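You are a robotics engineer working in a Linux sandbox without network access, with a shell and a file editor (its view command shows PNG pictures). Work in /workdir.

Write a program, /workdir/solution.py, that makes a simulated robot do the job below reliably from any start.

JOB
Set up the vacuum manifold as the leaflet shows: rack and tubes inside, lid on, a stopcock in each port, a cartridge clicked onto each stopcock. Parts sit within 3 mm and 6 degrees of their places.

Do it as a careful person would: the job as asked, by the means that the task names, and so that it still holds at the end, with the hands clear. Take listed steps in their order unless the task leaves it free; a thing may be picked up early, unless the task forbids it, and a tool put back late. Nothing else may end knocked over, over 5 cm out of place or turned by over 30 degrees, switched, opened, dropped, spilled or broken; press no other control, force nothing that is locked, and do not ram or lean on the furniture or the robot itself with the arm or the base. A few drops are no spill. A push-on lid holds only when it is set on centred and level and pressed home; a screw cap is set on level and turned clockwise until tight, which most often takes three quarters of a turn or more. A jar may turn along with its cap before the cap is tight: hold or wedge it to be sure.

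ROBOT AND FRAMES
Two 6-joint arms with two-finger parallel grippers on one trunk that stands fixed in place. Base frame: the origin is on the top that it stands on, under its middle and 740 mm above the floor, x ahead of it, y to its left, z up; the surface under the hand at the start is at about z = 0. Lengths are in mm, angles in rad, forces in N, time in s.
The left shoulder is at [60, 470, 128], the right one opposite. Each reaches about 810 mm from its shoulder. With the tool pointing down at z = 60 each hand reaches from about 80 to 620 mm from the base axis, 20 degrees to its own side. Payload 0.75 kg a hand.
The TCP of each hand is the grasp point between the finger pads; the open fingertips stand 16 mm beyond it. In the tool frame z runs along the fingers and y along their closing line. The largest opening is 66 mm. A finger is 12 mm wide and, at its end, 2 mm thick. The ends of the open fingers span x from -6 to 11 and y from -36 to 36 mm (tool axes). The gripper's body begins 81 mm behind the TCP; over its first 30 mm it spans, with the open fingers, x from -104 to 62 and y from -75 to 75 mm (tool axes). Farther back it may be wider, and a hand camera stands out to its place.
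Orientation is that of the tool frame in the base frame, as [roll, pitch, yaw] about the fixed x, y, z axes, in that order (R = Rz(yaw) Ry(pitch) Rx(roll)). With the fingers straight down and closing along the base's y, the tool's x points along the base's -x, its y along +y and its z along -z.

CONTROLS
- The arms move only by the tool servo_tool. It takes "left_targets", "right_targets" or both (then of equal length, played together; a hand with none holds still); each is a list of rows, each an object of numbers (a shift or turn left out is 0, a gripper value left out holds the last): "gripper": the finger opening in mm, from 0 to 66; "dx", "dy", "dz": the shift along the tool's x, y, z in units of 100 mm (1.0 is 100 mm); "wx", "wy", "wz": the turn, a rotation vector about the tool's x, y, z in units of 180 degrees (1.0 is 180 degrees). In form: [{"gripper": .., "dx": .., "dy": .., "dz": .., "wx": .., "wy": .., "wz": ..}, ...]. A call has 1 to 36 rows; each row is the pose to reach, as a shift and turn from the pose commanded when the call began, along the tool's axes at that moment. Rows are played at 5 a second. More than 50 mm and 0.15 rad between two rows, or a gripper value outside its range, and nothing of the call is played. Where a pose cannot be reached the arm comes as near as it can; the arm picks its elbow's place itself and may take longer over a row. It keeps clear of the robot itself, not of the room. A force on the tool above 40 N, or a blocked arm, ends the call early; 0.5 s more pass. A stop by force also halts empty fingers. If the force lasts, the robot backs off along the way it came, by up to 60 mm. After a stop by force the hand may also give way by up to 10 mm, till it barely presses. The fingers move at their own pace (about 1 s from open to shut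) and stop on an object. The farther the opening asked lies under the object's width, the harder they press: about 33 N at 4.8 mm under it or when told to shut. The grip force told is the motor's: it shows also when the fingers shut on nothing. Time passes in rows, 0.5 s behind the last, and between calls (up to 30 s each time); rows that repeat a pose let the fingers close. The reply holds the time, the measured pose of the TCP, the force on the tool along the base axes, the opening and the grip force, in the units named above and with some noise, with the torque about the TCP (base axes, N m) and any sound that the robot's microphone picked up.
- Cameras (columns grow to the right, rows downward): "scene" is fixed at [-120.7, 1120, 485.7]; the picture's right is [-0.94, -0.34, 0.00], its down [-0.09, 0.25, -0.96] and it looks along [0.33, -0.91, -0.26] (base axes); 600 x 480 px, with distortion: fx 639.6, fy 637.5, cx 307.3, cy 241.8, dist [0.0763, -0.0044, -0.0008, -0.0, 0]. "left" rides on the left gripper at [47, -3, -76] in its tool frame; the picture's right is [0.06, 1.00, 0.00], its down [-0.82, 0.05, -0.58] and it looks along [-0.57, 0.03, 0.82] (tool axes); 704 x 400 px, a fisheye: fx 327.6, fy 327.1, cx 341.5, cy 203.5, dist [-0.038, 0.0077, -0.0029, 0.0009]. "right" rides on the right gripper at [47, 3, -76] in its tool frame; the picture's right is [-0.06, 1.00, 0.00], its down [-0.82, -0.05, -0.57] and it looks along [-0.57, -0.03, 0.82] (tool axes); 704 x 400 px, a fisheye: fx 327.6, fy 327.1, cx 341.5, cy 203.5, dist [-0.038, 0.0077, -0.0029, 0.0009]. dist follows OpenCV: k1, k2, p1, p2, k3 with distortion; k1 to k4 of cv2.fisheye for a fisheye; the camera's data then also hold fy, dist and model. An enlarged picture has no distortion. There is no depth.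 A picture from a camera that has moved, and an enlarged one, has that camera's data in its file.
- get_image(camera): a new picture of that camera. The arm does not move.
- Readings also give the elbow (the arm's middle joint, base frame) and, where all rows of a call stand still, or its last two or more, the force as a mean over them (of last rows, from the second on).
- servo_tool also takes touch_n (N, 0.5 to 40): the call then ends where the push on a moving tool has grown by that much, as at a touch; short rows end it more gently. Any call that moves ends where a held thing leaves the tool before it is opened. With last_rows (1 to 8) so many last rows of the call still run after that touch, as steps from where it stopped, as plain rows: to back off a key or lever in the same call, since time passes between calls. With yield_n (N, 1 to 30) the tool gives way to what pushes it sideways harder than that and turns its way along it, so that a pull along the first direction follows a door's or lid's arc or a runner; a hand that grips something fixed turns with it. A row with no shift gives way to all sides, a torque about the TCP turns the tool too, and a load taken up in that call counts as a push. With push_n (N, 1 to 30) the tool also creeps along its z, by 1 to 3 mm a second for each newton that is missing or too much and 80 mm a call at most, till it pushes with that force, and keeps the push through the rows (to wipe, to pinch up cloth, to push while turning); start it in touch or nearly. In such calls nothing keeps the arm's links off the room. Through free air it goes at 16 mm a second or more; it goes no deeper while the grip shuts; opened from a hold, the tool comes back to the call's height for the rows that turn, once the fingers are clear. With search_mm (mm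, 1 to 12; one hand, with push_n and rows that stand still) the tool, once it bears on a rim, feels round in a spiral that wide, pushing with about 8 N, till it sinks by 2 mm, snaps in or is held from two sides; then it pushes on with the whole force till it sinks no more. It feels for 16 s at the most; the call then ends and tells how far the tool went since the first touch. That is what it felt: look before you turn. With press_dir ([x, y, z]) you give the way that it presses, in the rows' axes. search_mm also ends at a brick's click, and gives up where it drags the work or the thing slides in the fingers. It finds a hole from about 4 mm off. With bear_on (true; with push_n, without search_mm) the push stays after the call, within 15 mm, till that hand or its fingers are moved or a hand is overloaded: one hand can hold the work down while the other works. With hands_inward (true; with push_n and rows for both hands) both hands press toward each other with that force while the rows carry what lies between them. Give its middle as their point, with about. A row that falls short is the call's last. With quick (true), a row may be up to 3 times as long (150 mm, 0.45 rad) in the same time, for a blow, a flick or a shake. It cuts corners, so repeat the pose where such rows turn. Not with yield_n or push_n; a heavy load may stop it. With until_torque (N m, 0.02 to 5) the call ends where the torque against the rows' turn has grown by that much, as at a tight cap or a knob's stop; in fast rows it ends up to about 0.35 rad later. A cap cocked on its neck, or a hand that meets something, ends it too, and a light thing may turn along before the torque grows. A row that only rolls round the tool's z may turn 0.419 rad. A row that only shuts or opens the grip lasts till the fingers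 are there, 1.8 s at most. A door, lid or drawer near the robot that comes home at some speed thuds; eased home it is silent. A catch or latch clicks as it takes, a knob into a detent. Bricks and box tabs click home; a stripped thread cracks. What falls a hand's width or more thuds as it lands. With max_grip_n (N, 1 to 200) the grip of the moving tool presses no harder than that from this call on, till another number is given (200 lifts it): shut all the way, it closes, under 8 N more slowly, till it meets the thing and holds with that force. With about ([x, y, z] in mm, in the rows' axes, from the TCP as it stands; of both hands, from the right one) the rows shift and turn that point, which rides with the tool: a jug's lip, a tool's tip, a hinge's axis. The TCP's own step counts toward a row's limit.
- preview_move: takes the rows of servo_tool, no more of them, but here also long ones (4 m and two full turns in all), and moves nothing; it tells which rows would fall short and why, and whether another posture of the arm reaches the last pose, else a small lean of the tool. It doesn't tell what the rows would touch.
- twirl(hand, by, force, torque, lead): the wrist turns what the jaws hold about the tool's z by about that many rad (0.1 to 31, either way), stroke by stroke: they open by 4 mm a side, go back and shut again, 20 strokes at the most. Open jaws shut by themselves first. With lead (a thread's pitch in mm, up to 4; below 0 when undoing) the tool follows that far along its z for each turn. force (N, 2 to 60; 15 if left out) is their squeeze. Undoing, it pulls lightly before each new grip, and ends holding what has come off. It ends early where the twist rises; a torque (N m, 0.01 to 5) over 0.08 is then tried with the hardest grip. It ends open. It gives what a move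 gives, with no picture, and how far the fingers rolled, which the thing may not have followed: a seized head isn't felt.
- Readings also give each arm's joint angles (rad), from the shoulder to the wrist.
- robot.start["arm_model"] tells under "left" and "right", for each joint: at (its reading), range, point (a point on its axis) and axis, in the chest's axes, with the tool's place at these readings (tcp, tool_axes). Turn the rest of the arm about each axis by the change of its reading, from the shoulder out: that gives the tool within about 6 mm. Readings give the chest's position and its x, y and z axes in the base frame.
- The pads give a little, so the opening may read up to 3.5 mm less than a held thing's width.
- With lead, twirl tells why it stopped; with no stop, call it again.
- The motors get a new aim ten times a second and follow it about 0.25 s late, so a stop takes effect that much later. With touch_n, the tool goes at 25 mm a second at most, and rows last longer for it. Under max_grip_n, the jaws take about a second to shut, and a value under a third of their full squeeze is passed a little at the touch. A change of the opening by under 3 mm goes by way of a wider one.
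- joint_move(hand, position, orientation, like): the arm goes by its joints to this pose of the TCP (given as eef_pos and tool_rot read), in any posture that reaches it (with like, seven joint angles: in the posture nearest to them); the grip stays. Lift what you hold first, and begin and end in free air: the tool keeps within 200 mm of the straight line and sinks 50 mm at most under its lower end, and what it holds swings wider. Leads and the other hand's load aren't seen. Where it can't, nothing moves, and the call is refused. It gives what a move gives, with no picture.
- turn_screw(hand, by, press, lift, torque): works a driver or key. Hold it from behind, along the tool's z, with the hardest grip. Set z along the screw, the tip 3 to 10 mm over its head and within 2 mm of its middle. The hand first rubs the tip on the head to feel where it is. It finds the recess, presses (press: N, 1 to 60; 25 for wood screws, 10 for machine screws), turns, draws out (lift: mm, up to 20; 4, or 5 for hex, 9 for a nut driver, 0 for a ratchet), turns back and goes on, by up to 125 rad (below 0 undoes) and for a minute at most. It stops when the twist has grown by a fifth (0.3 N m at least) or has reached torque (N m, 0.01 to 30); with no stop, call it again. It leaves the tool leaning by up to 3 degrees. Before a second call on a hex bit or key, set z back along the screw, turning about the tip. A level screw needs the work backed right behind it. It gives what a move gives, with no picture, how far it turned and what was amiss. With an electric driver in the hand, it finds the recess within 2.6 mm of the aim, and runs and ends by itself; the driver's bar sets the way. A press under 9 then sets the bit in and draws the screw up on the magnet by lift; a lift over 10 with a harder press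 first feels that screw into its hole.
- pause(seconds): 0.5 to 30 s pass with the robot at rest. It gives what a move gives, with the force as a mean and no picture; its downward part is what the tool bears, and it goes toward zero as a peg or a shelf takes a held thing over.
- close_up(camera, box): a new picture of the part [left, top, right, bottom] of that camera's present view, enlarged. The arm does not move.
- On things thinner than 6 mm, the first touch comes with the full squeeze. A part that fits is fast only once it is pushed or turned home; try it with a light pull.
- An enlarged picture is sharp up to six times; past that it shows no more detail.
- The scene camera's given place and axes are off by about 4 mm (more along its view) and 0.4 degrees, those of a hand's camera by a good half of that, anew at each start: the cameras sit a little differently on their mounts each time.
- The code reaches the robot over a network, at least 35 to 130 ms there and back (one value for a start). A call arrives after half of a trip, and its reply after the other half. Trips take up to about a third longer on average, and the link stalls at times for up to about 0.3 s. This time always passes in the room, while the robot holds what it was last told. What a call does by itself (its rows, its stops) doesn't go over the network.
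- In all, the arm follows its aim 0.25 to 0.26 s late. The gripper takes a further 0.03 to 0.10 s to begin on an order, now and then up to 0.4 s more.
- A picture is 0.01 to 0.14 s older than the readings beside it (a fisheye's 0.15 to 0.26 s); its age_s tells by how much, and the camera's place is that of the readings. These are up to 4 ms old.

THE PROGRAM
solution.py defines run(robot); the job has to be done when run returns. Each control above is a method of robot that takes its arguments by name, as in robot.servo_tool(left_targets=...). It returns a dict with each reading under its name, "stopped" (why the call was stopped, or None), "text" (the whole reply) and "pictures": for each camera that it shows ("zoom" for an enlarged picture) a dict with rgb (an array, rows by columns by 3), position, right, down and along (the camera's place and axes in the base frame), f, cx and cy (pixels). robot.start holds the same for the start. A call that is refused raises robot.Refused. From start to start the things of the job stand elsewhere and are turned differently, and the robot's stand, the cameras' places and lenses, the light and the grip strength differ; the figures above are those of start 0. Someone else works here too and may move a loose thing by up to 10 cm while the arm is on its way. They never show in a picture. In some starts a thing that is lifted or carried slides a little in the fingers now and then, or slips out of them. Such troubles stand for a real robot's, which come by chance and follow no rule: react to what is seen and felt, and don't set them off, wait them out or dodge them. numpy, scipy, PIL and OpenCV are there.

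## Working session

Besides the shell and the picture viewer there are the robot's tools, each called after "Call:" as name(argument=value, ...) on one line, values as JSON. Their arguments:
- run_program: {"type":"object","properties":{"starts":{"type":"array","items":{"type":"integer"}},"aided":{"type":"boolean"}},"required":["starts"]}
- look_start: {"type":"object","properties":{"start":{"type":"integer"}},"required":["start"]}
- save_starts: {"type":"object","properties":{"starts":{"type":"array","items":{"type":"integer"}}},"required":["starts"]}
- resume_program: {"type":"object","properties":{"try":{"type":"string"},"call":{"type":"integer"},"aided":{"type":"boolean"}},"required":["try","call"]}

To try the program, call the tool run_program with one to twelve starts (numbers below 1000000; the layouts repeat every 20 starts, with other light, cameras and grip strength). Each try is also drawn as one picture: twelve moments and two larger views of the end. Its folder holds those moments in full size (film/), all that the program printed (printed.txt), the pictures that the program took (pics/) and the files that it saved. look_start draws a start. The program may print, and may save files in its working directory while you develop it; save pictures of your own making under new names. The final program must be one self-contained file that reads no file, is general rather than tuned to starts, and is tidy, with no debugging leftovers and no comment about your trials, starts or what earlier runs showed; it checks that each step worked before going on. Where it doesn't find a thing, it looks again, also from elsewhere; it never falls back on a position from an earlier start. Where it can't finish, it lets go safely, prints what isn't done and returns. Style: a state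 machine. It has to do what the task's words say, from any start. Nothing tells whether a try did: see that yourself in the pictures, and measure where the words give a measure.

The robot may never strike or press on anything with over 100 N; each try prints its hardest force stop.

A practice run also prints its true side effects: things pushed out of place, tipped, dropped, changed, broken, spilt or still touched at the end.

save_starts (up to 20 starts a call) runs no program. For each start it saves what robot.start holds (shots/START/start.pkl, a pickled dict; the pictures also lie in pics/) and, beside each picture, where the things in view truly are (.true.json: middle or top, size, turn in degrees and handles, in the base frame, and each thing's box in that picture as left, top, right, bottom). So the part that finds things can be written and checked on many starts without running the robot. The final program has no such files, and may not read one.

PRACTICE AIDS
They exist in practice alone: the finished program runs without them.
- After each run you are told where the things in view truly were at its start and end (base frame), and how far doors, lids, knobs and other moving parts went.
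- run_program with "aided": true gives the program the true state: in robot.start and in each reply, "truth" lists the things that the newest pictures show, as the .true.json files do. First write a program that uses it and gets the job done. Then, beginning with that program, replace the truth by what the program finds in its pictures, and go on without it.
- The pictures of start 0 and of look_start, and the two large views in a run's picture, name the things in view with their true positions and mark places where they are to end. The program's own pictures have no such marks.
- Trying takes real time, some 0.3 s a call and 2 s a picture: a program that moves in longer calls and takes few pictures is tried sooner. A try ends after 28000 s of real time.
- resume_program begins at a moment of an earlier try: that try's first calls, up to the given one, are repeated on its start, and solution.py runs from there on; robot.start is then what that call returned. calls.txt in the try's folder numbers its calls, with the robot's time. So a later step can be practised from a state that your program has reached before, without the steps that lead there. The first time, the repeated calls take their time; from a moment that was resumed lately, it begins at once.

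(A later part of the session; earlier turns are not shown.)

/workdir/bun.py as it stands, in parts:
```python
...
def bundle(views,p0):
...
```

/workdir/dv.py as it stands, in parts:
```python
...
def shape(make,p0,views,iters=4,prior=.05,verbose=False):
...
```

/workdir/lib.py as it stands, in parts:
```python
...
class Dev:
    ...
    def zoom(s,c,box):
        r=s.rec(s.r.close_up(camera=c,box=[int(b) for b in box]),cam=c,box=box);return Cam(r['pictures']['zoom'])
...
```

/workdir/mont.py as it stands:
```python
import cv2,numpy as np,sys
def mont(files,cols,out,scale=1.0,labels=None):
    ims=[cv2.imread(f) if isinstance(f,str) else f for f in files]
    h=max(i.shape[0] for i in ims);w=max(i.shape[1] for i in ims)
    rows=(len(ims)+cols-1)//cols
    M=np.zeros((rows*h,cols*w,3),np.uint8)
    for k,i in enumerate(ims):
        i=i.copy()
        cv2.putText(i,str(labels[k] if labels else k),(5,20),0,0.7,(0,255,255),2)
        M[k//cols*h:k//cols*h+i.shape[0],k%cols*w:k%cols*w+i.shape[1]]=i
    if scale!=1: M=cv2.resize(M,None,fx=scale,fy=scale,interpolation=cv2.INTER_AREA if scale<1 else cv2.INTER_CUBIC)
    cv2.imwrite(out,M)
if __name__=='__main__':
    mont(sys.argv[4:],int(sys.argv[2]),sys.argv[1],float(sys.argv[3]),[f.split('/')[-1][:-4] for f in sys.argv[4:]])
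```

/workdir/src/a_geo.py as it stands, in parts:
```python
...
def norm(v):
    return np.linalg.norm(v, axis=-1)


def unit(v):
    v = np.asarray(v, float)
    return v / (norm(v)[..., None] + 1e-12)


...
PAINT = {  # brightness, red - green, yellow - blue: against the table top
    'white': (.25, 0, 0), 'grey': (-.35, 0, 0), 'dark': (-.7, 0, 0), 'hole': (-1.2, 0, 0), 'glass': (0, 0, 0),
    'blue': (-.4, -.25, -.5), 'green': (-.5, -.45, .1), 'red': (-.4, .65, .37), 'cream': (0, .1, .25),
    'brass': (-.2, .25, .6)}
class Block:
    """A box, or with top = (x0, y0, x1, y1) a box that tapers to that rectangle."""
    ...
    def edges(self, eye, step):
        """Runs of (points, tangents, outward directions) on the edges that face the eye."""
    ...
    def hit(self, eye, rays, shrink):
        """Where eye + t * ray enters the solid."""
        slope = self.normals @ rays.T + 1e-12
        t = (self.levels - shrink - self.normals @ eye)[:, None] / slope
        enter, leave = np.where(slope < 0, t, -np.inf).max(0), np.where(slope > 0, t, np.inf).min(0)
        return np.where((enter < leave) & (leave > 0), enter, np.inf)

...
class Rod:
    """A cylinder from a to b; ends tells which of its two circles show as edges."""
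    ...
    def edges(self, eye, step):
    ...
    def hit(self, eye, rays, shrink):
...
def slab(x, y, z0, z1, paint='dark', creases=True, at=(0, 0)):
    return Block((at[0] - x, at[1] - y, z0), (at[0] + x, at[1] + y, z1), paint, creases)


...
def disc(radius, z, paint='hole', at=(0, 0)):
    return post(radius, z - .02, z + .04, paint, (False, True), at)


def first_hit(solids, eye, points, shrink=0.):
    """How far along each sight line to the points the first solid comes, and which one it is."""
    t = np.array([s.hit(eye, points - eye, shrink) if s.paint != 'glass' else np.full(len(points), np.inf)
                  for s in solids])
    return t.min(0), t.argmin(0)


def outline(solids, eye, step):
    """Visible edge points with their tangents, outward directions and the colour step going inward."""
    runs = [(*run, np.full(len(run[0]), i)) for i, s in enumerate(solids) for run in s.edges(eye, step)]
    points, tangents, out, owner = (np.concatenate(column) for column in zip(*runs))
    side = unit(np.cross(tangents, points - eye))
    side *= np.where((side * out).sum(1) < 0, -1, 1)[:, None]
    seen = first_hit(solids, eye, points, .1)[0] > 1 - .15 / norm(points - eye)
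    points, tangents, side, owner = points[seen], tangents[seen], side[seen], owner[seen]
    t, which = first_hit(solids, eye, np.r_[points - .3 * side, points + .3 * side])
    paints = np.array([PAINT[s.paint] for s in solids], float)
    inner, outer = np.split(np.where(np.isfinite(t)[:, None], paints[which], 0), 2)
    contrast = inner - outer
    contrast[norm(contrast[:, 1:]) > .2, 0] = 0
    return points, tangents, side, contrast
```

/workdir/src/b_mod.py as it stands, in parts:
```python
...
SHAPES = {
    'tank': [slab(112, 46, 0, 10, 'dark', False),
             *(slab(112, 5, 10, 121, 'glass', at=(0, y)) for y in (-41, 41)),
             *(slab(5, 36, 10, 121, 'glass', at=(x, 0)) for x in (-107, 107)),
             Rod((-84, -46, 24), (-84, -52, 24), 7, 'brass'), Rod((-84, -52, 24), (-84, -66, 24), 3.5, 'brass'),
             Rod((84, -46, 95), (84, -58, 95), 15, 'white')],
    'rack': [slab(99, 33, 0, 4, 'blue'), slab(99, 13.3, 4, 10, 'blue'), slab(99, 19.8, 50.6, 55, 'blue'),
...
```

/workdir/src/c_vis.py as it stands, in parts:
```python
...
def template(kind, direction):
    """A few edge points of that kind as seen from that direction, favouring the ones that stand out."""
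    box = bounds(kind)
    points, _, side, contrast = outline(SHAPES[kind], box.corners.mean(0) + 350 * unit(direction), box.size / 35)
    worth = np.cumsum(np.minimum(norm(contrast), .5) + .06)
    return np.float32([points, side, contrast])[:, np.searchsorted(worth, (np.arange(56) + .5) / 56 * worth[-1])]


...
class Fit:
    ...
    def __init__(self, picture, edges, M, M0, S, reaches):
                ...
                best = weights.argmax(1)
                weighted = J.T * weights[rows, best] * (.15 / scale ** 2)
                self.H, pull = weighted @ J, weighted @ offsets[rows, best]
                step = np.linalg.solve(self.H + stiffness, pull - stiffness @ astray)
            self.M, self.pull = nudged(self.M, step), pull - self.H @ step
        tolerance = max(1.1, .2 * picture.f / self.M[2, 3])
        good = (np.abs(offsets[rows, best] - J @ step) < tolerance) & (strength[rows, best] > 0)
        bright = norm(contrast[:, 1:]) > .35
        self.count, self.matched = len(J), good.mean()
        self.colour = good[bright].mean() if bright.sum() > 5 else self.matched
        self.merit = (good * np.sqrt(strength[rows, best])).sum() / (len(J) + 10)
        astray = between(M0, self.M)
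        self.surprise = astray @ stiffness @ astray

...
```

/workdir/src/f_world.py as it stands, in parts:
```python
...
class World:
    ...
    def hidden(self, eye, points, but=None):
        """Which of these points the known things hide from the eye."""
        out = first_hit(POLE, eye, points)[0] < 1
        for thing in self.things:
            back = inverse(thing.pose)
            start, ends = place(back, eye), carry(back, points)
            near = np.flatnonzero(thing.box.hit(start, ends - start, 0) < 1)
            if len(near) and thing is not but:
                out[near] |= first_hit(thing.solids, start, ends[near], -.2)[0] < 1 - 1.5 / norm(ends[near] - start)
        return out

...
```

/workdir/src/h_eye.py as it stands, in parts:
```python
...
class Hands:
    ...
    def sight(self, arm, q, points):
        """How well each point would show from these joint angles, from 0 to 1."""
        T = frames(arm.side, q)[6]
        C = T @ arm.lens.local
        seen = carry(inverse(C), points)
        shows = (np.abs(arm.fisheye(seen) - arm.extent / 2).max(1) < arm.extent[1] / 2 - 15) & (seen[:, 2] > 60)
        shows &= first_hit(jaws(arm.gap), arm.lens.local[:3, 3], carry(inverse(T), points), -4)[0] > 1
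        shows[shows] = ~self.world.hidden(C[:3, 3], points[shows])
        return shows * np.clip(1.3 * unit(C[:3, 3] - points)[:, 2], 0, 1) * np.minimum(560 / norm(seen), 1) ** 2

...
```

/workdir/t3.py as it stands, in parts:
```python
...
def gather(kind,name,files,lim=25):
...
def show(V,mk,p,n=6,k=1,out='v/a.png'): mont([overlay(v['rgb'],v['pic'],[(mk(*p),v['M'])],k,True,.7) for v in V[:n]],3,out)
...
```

View /workdir/v/a.png

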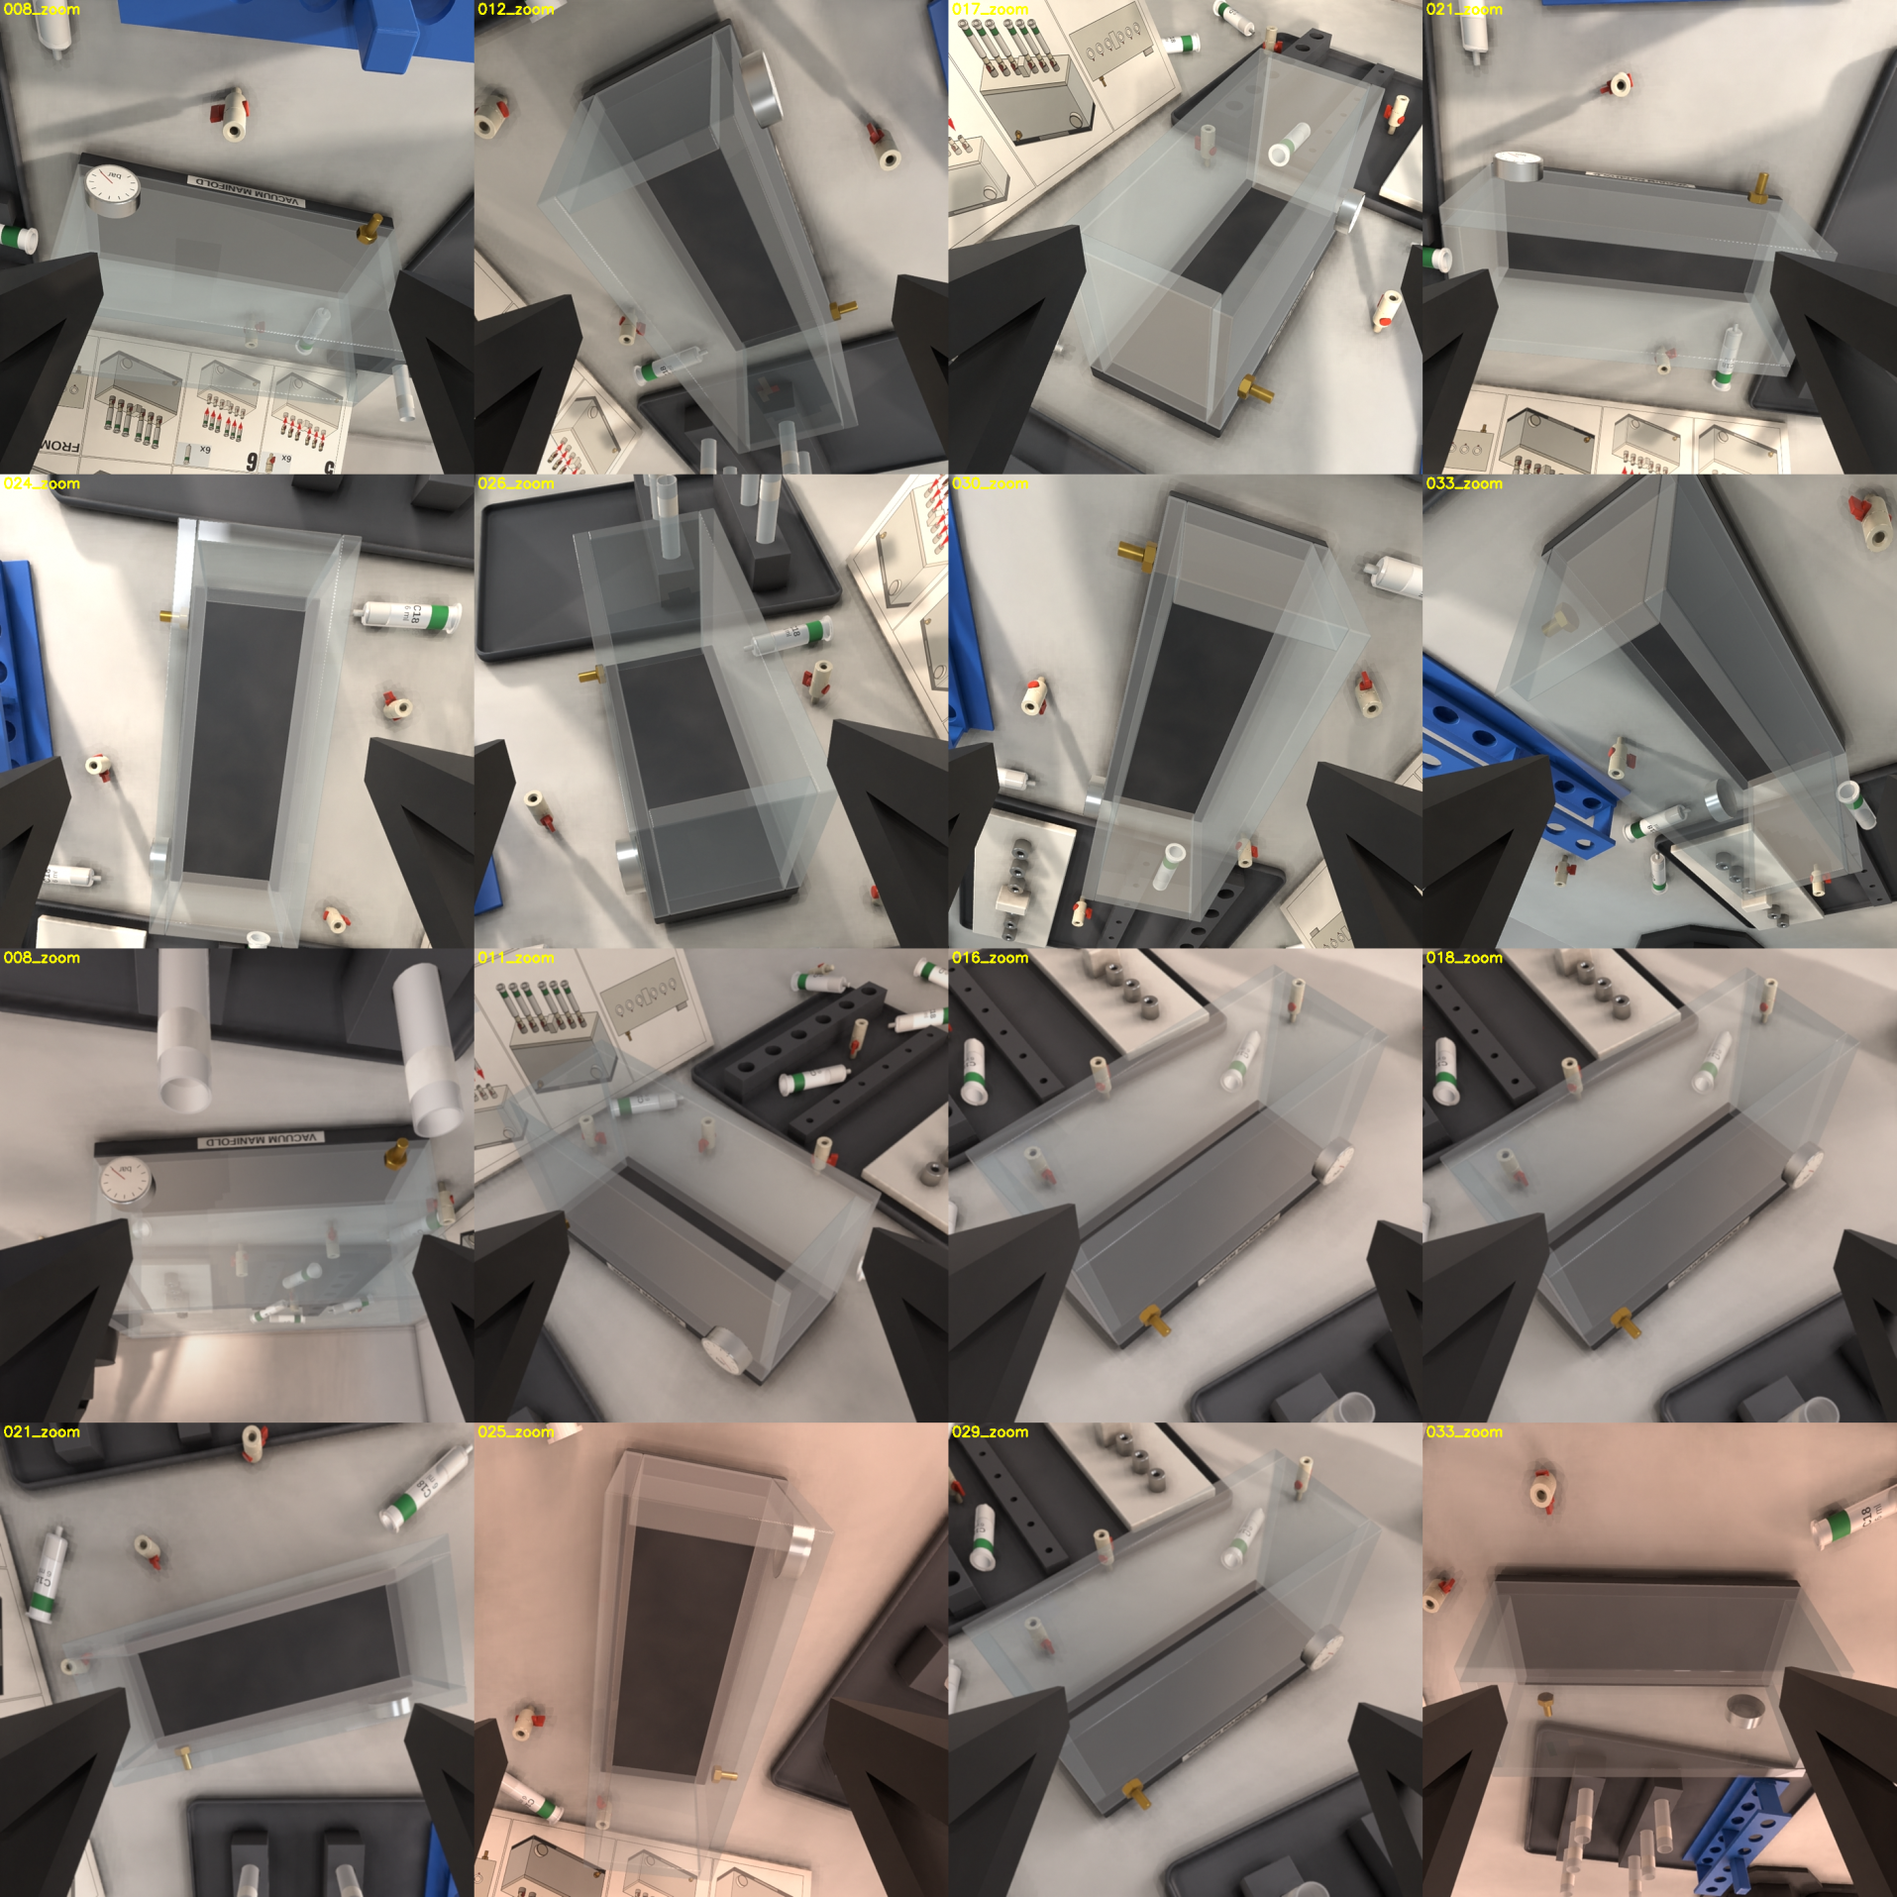

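```bash
cd /workdir; python3 - <<'E'
s=open('src/a_geo.py').read()
a=s.index("def first_hit(");b=s.index("def outline(")
s=s[:a]+'''def first_hit(solids, eye, points, shrink=0.):
    """How far along each sight line to the points the first opaque solid comes."""
    return np.min([s.hit(eye, points - eye, shrink) for s in solids if s.paint != 'glass'], 0)


def shade(solids, eye, points):
    """The colour along each sight line, paler for each pane of glass in front."""
    t, glass = np.array([s.hit(eye, points - eye, 0) for s in solids]), np.array([s.paint == 'glass' for s in solids])
    first, paints = t[~glass].min(0), np.array([PAINT[s.paint] for s in solids if s.paint != 'glass'])
    return paints[t[~glass].argmin(0)] * (np.isfinite(first) * .55 ** (t[glass] < first).sum(0))[:, None]


'''+s[b:]
a=s.index("    runs = [(*run");
s=s[:a]+'''    points, tangents, out = (np.concatenate(column) for column in zip(*(run for s in solids for run in s.edges(eye, step))))
    side = unit(np.cross(tangents, points - eye))
    side *= np.where((side * out).sum(1) < 0, -1, 1)[:, None]
    seen = first_hit(solids, eye, points, .1) > 1 - .15 / norm(points - eye)
    points, tangents, side = points[seen], tangents[seen], side[seen]
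    contrast = np.subtract(*np.split(shade(solids, eye, np.r_[points - .3 * side, points + .3 * side]), 2))
    contrast[norm(contrast[:, 1:]) > .2, 0] = 0
    return points, tangents, side, contrast
'''
s=s.replace("'dark': (-.7, 0, 0), 'hole': (-1.2, 0, 0), 'glass': (0, 0, 0),","'dark': (-1, 0, 0), 'hole': (-1.5, 0, 0),")
open('src/a_geo.py','w').write(s)
for f in ('f_world','h_eye'):
    s=open(f'src/{f}.py').read()
    s=s.replace("eye, points)[0] < 1","eye, points) < 1").replace("-.2)[0] < 1","-.2) < 1").replace("-4)[0] > 1","-4) > 1")
    open(f'src/{f}.py','w').write(s)
s=open('src/c_vis.py').read()
s=s.replace("self.count, self.matched = len(J), good.mean()","self.count, self.matched = len(J), np.average(good, weights=np.clip(norm(contrast), .1, .3))")
open('src/c_vis.py','w').write(s)
s=open('src/b_mod.py').read()
s=s.replace("Rod((84, -46, 95), (84, -58, 95), 15, 'white')","Rod((86, -46, 40), (86, -60, 40), 18, 'white')")
open('src/b_mod.py','w').write(s)
E
cat > t4.py <<'E'
from t3 import *
def pics(*r): return sorted(sum([glob.glob(f'runs/{x}/pics/*zoom.png') for x in r],[]))
def go(kind,name,files,mk,n=12,it=7,out='v/a.png',k=1):
    SHAPES[kind]=mk();template.cache_clear()
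    V=[v for v in gather(kind,name,files) if v['q']>.5][:n]
    p,sd=shape(mk,mk.__defaults__,V,it);print(dict(zip(mk.__code__.co_varnames,p.round(1).tolist())),sd,[round(float(v['fit'].matched),2) for v in V]);show(V,mk,p,6,k,out);return V
if __name__=='__main__':
    def mk(b=10,top=121,ix=102,iy=36,bx=-86,bz=26,hr=7,hl=52,br=3.5,gx=86,gz=40,gr=18,gl=60,lx=40):
        return [slab(112,46,0,b,'dark',False),*(Block((-112,min(s*iy,s*46),b),(112,max(s*iy,s*46),top),'glass') for s in(-1,1)),*(Block((min(s*ix,s*112),-iy,b),(max(s*ix,s*112),iy,top),'glass') for s in(-1,1)),
          Rod((bx,-46,bz),(bx,-hl,bz),hr,'brass'),Rod((bx,-hl,bz),(bx,-66,bz),br,'brass'),Rod((gx,-46,gz),(gx,-gl,gz),gr,'white'),Block((-lx,-46.3,1.5),(lx,-46,8.5),'white',False)]
    go('tank','vacuum tank',pics('018*'),mk)
E
python3 t4.py
```

```text
tank 10 [(353, 0.54), (354, 0.57), (362, 0.56), (367, 0.48), (370, 0.54), (372, 0.67), (372, 0.61), (372, 0.63), (373, 0.54), (376, 0.49)]
{'b': 11.0, 'top': 119.1, 'ix': 102.9, 'iy': 36.2, 'bx': -86.5, 'bz': 26.9, 'hr': 6.5, 'hl': 51.8, 'br': 3.2, 'gx': 86.2, 'gz': 36.8, 'gr': 16.5, 'gl': 58.3, 'lx': 42.2} [0.14 0.19 0.09 0.04 0.18 0.28 0.21 0.23 0.16 0.22 0.37 0.18 0.13 0.36] [0.65, 0.58, 0.68, 0.53, 0.57, 0.78, 0.76, 0.68]
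```

View /workdir/v/a.png

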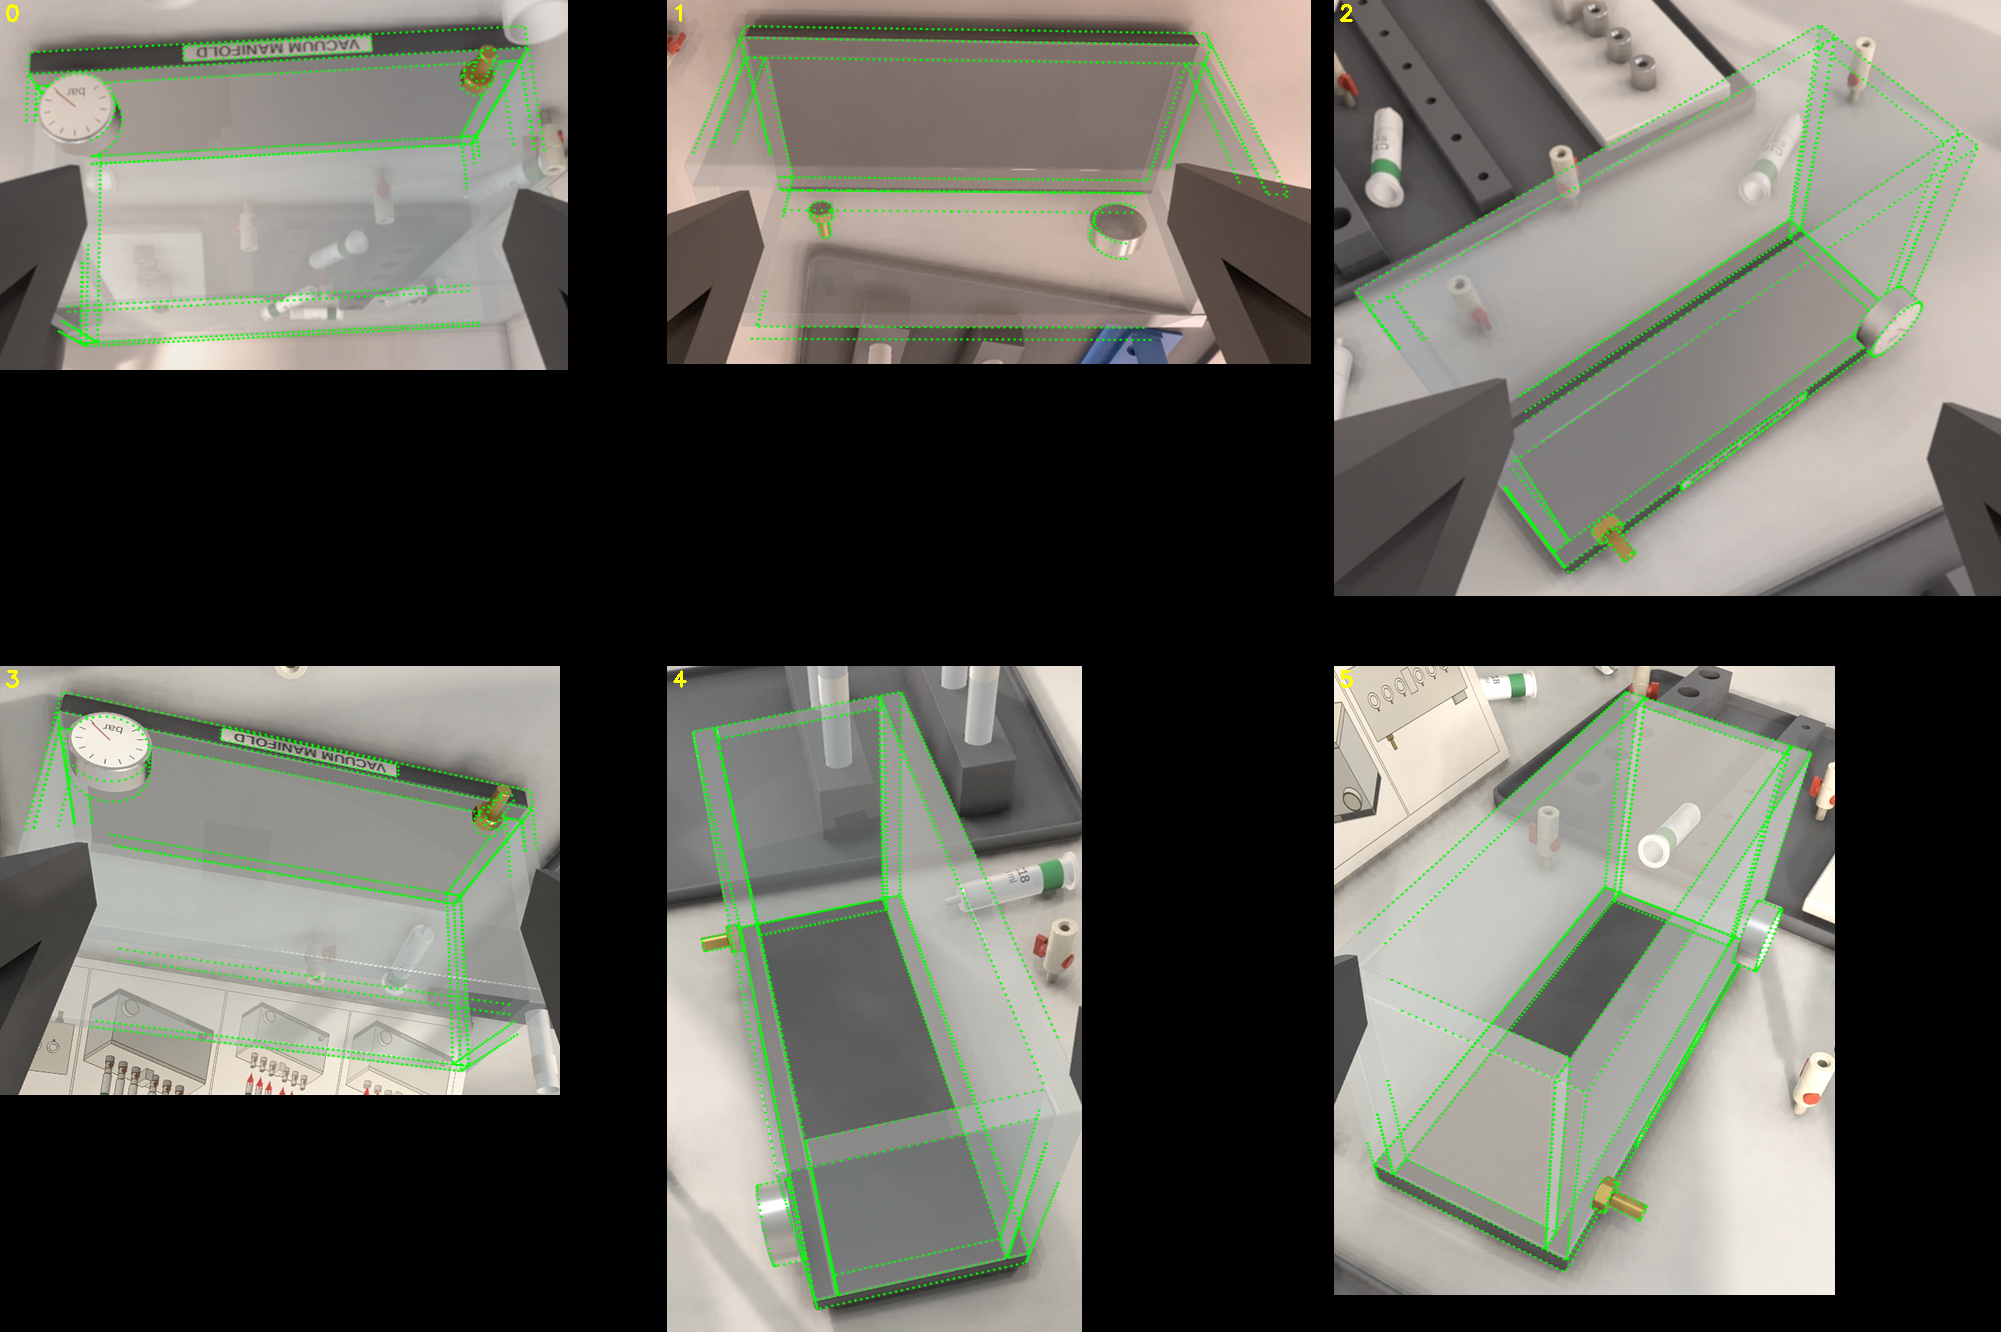

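```bash
cd /workdir; python3 - <<'E'
import cv2,numpy as np
from mont import mont
def g(f,b,k):
    im=cv2.imread(f)[b[1]:b[3],b[0]:b[2]];l=cv2.cvtColor(im,cv2.COLOR_BGR2LAB);l[...,0]=cv2.createCLAHE(4,(4,4)).apply(l[...,0]);return cv2.resize(cv2.cvtColor(l,cv2.COLOR_LAB2BGR),None,fx=k,fy=k,interpolation=cv2.INTER_CUBIC)
d='runs/018_start41/pics/'
mont([g(d+'012_zoom.png',(80,10,600,690),1.5),g(d+'017_zoom.png',(160,30,680,690),1.5),g(d+'026_zoom.png',(100,30,620,690),1.5),g(d+'030_zoom.png',(140,10,660,690),1.5)],2,'v/a.png')
E
```

```text
(no output)
```

View /workdir/v/a.png

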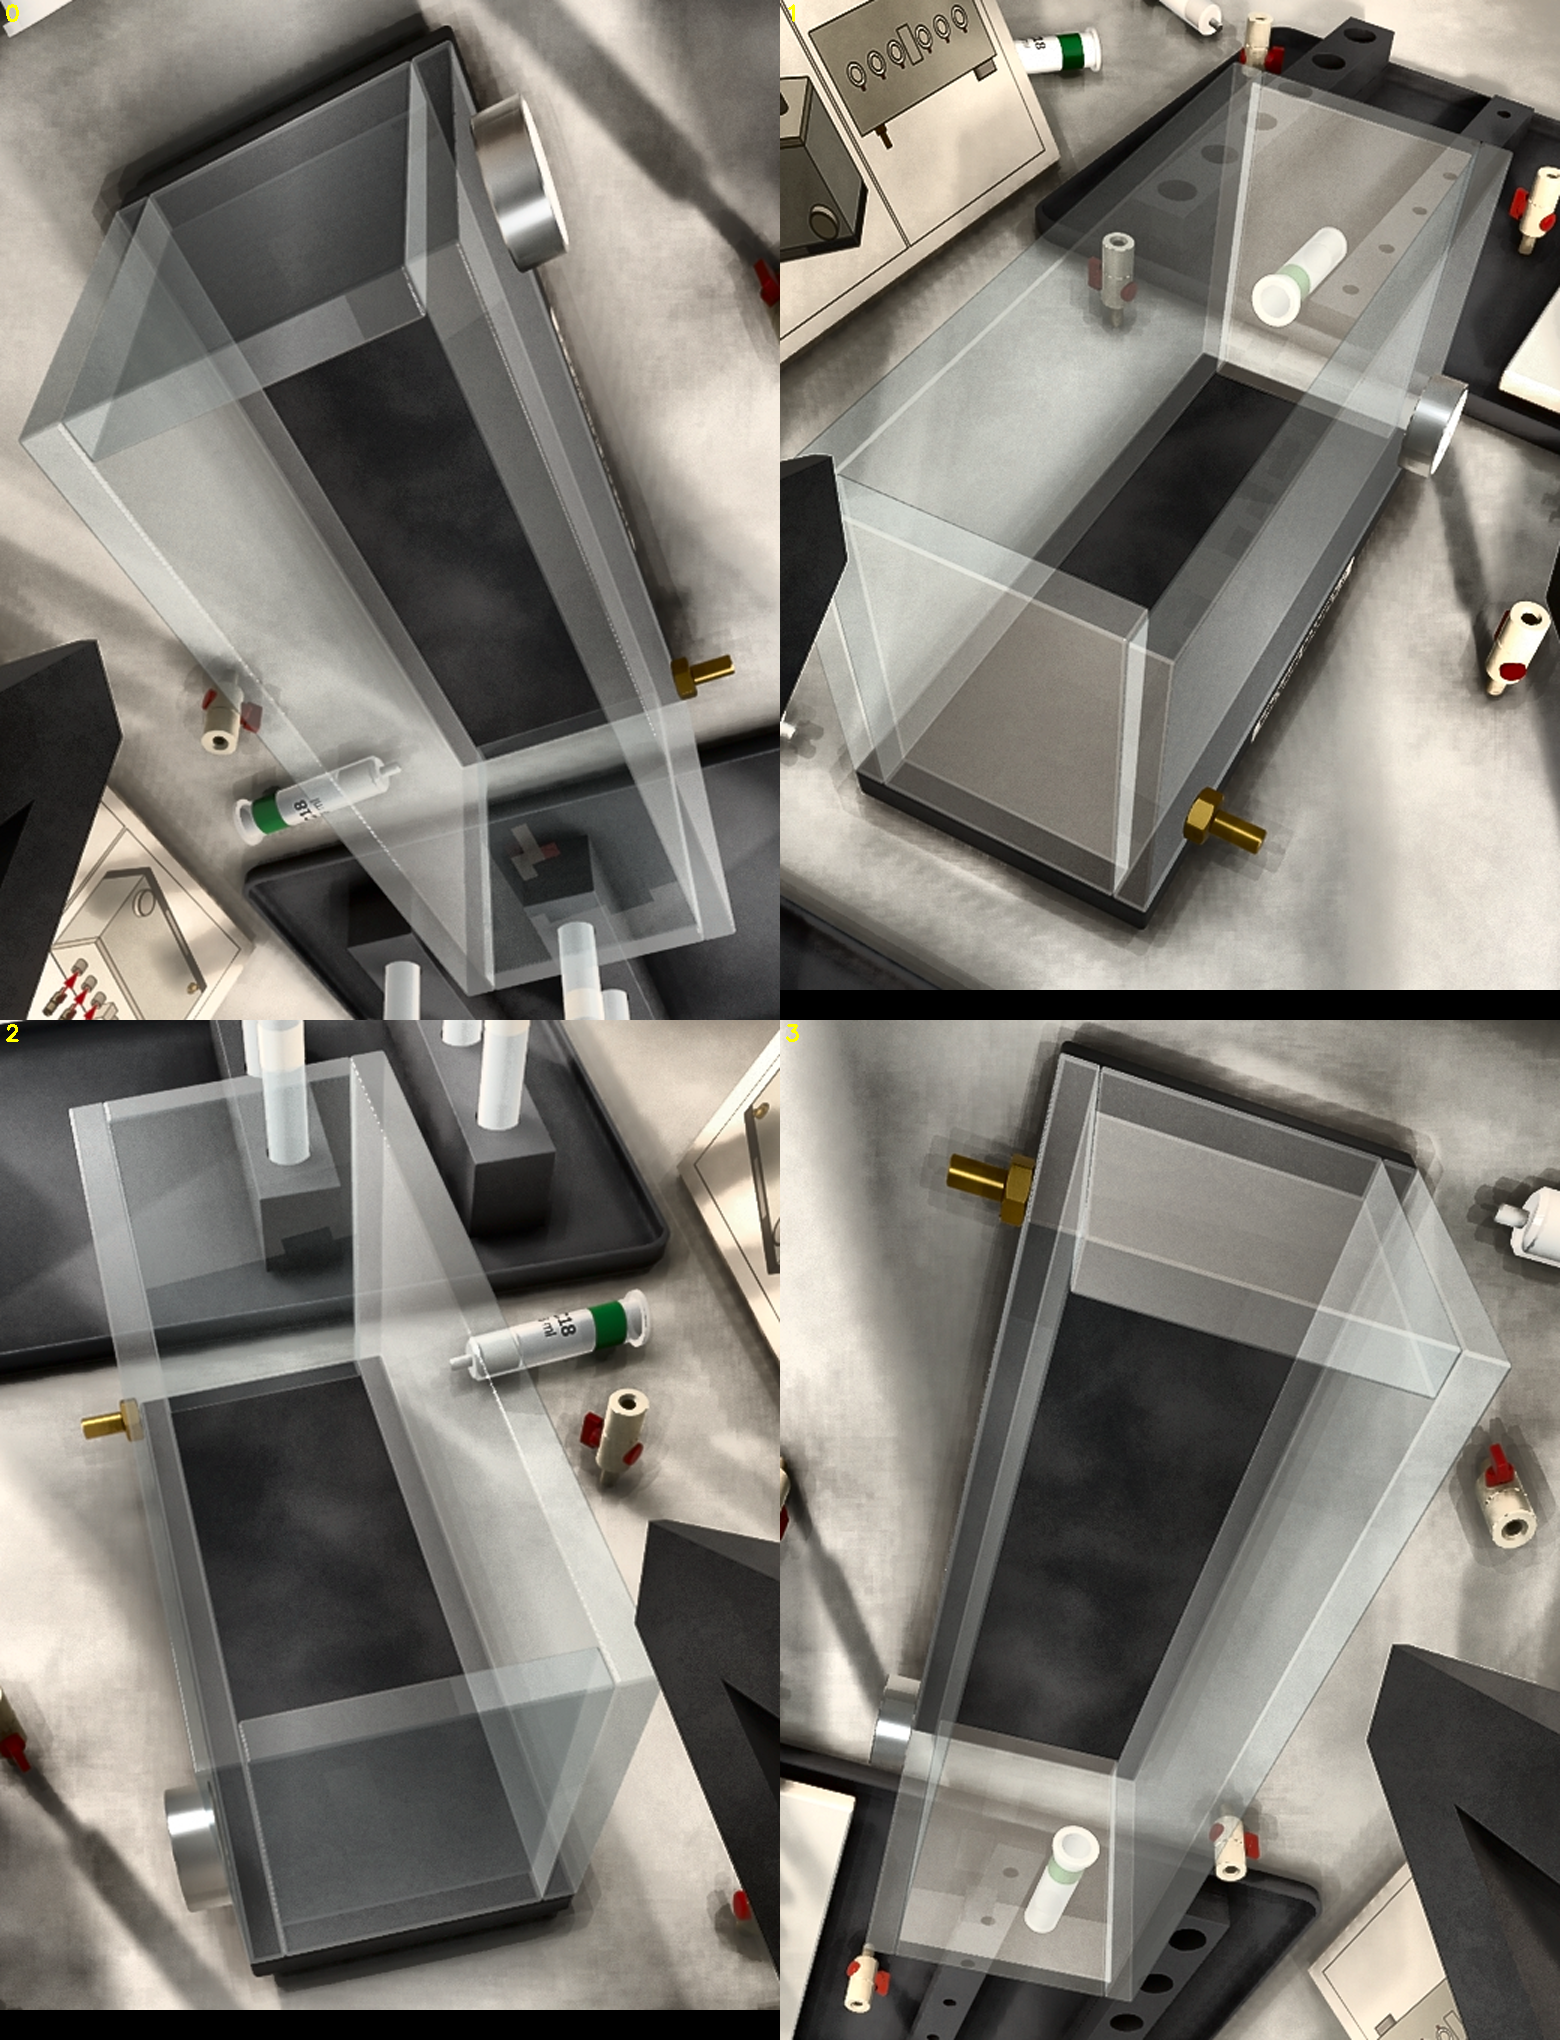

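```bash
cd /workdir; cat > /tmp/a.py <<'E'
import sys; sys.path.insert(0,'/workdir')
from bun import *
d='runs/018_start41/pics/'
def P(s): return [(f'({a},{b},{c})',int(u),int(v)) for a,b,c,u,v in (x.split() for x in s.split(';'))]
A=P('112 oy 121 20 441;112 -oy 121 459 241;-112 -oy 121 734 931;-112 oy 121 470 995;112 iy 121 63 422;112 -iy 121 404 267;ix -iy 121 424 316;ix iy 121 95 462;-112 -iy 121 702 938;112 -oy b 452 40;112 oy b 117 212;112 -iy b 411 59;112 iy b 149 196;-112 oy b 463 768;-ix iy b 477 748;112 -oy a 447 26;112 oy a 121 197;bx -by bz 733 663;gx -gy gz 541 173')
B=P('-112 -oy 121 1174 660;-112 -iy 121 1129 640;-ix -iy 121 1148 607;-ix iy 121 840 473;112 -oy 121 1512 152;112 oy 121 1235 62;-112 -oy b 1147 912;-112 oy b 857 770;-112 -iy b 1114 894;112 oy b 1206 352;ix iy b 1218 371;-112 -oy a 1143 929;-112 oy a 861 789;bx -by bz 1259 841;gx -gy gz 1446 431')
C=P('-112 -oy 121 70 1109;-112 -iy 121 104 1102;-112 iy 121 351 1058;-112 oy 121 382 1052;112 iy 121 617 1684;ix iy 121 598 1647;ix -iy 121 240 1723;112 -oy b 252 1962;112 -iy b 286 1956;112 iy b 541 1901;112 oy b 572 1895;-112 oy b 380 1356;-ix iy b 360 1374;-ix -iy b 172 1412;112 -oy a 255 1977;112 oy a 569 1909;bx -by bz 82 1428')
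D=P('-112 oy 121 1511 1365;-112 iy 121 1461 1351;-ix iy 121 1434 1397;-ix -iy 121 1072 1291;112 oy 121 1131 2001;-112 -oy b 1061 1053;-112 -iy b 1101 1066;-112 iy b 1381 1159;-112 oy b 1418 1171;ix iy b 1118 1762;-112 -oy a 1067 1040;-112 oy a 1410 1157;bx -by bz 950 1169')
Ms=bundle([(d+'012_zoom.png',(80,10),1.5,(0,0),A),(d+'017_zoom.png',(160,30),1.5,(780,0),B),(d+'026_zoom.png',(100,30),1.5,(0,1020),C),(d+'030_zoom.png',(140,10),1.5,(780,1020),D)],dict(oy=46,iy=36,ix=102,b=11,a=3,bx=-86,by=66,bz=27,gx=86,gy=58,gz=37))
E
python3 /tmp/a.py
```

```text
{'oy': '45.6±0.1', 'iy': '35.7±0.1', 'ix': '102.9±0.1', 'b': '15.4±0.2', 'a': '4.9±0.4', 'bx': '-86.5±0.1', 'by': '66.0±0.2', 'bz': '30.4±0.2', 'gx': '86.8±0.2', 'gy': '57.1±0.2', 'gz': '39.4±0.3'} rms 0.7259496728689376 2.574854998982005
```

```bash
cd /workdir; cat > /tmp/a.py <<'E'
import sys; sys.path.insert(0,'/workdir')
from t4 import *
def mk(a=4.5,b=15.3,oy=46,ix=103,iy=36,bx=-86.5,bz=30.4,hr=6.8,hl=52,br=3.2,gx=86.8,gz=39.4,gr=17,gl=57.5,lx=42,px=106,py=40):
    top=121
    return [slab(112,oy,a,b,'dark',False),slab(px,py,0,a,'dark',False),*(Block((-112,min(s*iy,s*oy),b),(112,max(s*iy,s*oy),top),'glass') for s in(-1,1)),*(Block((min(s*ix,s*112),-iy,b),(max(s*ix,s*112),iy,top),'glass') for s in(-1,1)),
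      Rod((bx,-oy,bz),(bx,-hl,bz),hr,'brass'),Rod((bx,-hl,bz),(bx,-66,bz),br,'brass'),Rod((gx,-oy,gz),(gx,-gl,gz),gr,'white'),Block((-lx,-oy-.3,a+1.5),(lx,-oy,b-1.5),'white',False)]
go('tank','vacuum tank',pics('018*'),mk,out='v/a.png')
def mk(b=4,qy=13.3,l1=10,t0=50.6,t1=55,py=19.8,wy=11.2,tx=8,ty=7,top=96,r=8.4,s1=22,s2=52,s3=82,r2=8.4,by=33):
    SL=(-s3,-s2,-s1,s1,s2,s3)
    return [slab(99,by,0,b,'blue'),slab(99,qy,b,l1,'blue'),slab(99,py,t0,t1,'blue'),*(slab(2,wy,l1,t0,'blue',at=(x,0)) for x in(-97,0,97)),slab(tx,ty,t1,top,'blue'),*(disc(r,t1,'blue',(x,0)) for x in SL),*(disc(r2,l1,'blue',(x,0)) for x in SL)]
go('rack','collection rack',pics('016*','007*'),mk,out='v/b.png',k=1.2)
E
time python3 /tmp/a.py
```

```text
tank 9 [(343, 0.57), (366, 0.78), (367, 0.66), (368, 0.64), (370, 0.65), (373, 0.8), (377, 0.67), (380, 0.72), (385, 0.55)]
{'a': 2.6, 'b': 14.0, 'oy': 45.8, 'ix': 102.9, 'iy': 36.4, 'bx': -86.4, 'bz': 29.6, 'hr': 6.8, 'hl': 51.7, 'br': 3.3, 'gx': 86.0, 'gz': 39.4, 'gr': 16.0, 'gl': 58.1, 'lx': 42.4, 'px': 106.0, 'py': 42.3} [0.18 0.11 0.04 0.07 0.04 0.15 0.23 0.18 0.23 0.14 0.2  0.25 0.15 0.15 0.3  4.47 0.42] [0.77, 0.87, 0.81, 0.88, 0.78, 0.85, 0.81, 0.86, 0.59]
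rack 24 [(268, 0.5), (272, 0.51), (273, 0.67), (274, 0.81), (274, 0.56), (283, 0.57), (284, 0.92), (286, 0.9), (295, 0.96), (300, 0.81), (300, 0.85), (344, 0.87), (350, 0.9), (360, 0.6), (376, 0.72), (380, 0.66), (421, 0.56), (460, 0.96), (492, 0.88), (502, 0.76), (512, 0.82), (528, 0.98), (722, 0.83), (803, 0.77)]
{'b': 3.6, 'qy': 13.6, 'l1': 9.4, 't0': 50.0, 't1': 55.0, 'py': 20.1, 'wy': 11.2, 'tx': 7.7, 'ty': 6.7, 'top': 95.7, 'r': 8.5, 's1': 22.1, 's2': 52.1, 's3': 82.1, 'r2': 8.5, 'by': 32.9} [0.16 0.06 0.16 0.19 0.16 0.03 0.09 0.07 0.06 0.24 0.04 0.08 0.08 0.08 0.06 0.04] [0.52, 0.84, 0.88, 0.82, 0.74, 0.91, 0.95, 0.97, 0.87, 0.92, 0.88, 0.91]
real	1m5.880s
user	1m5.741s
sys	0m0.412s
```

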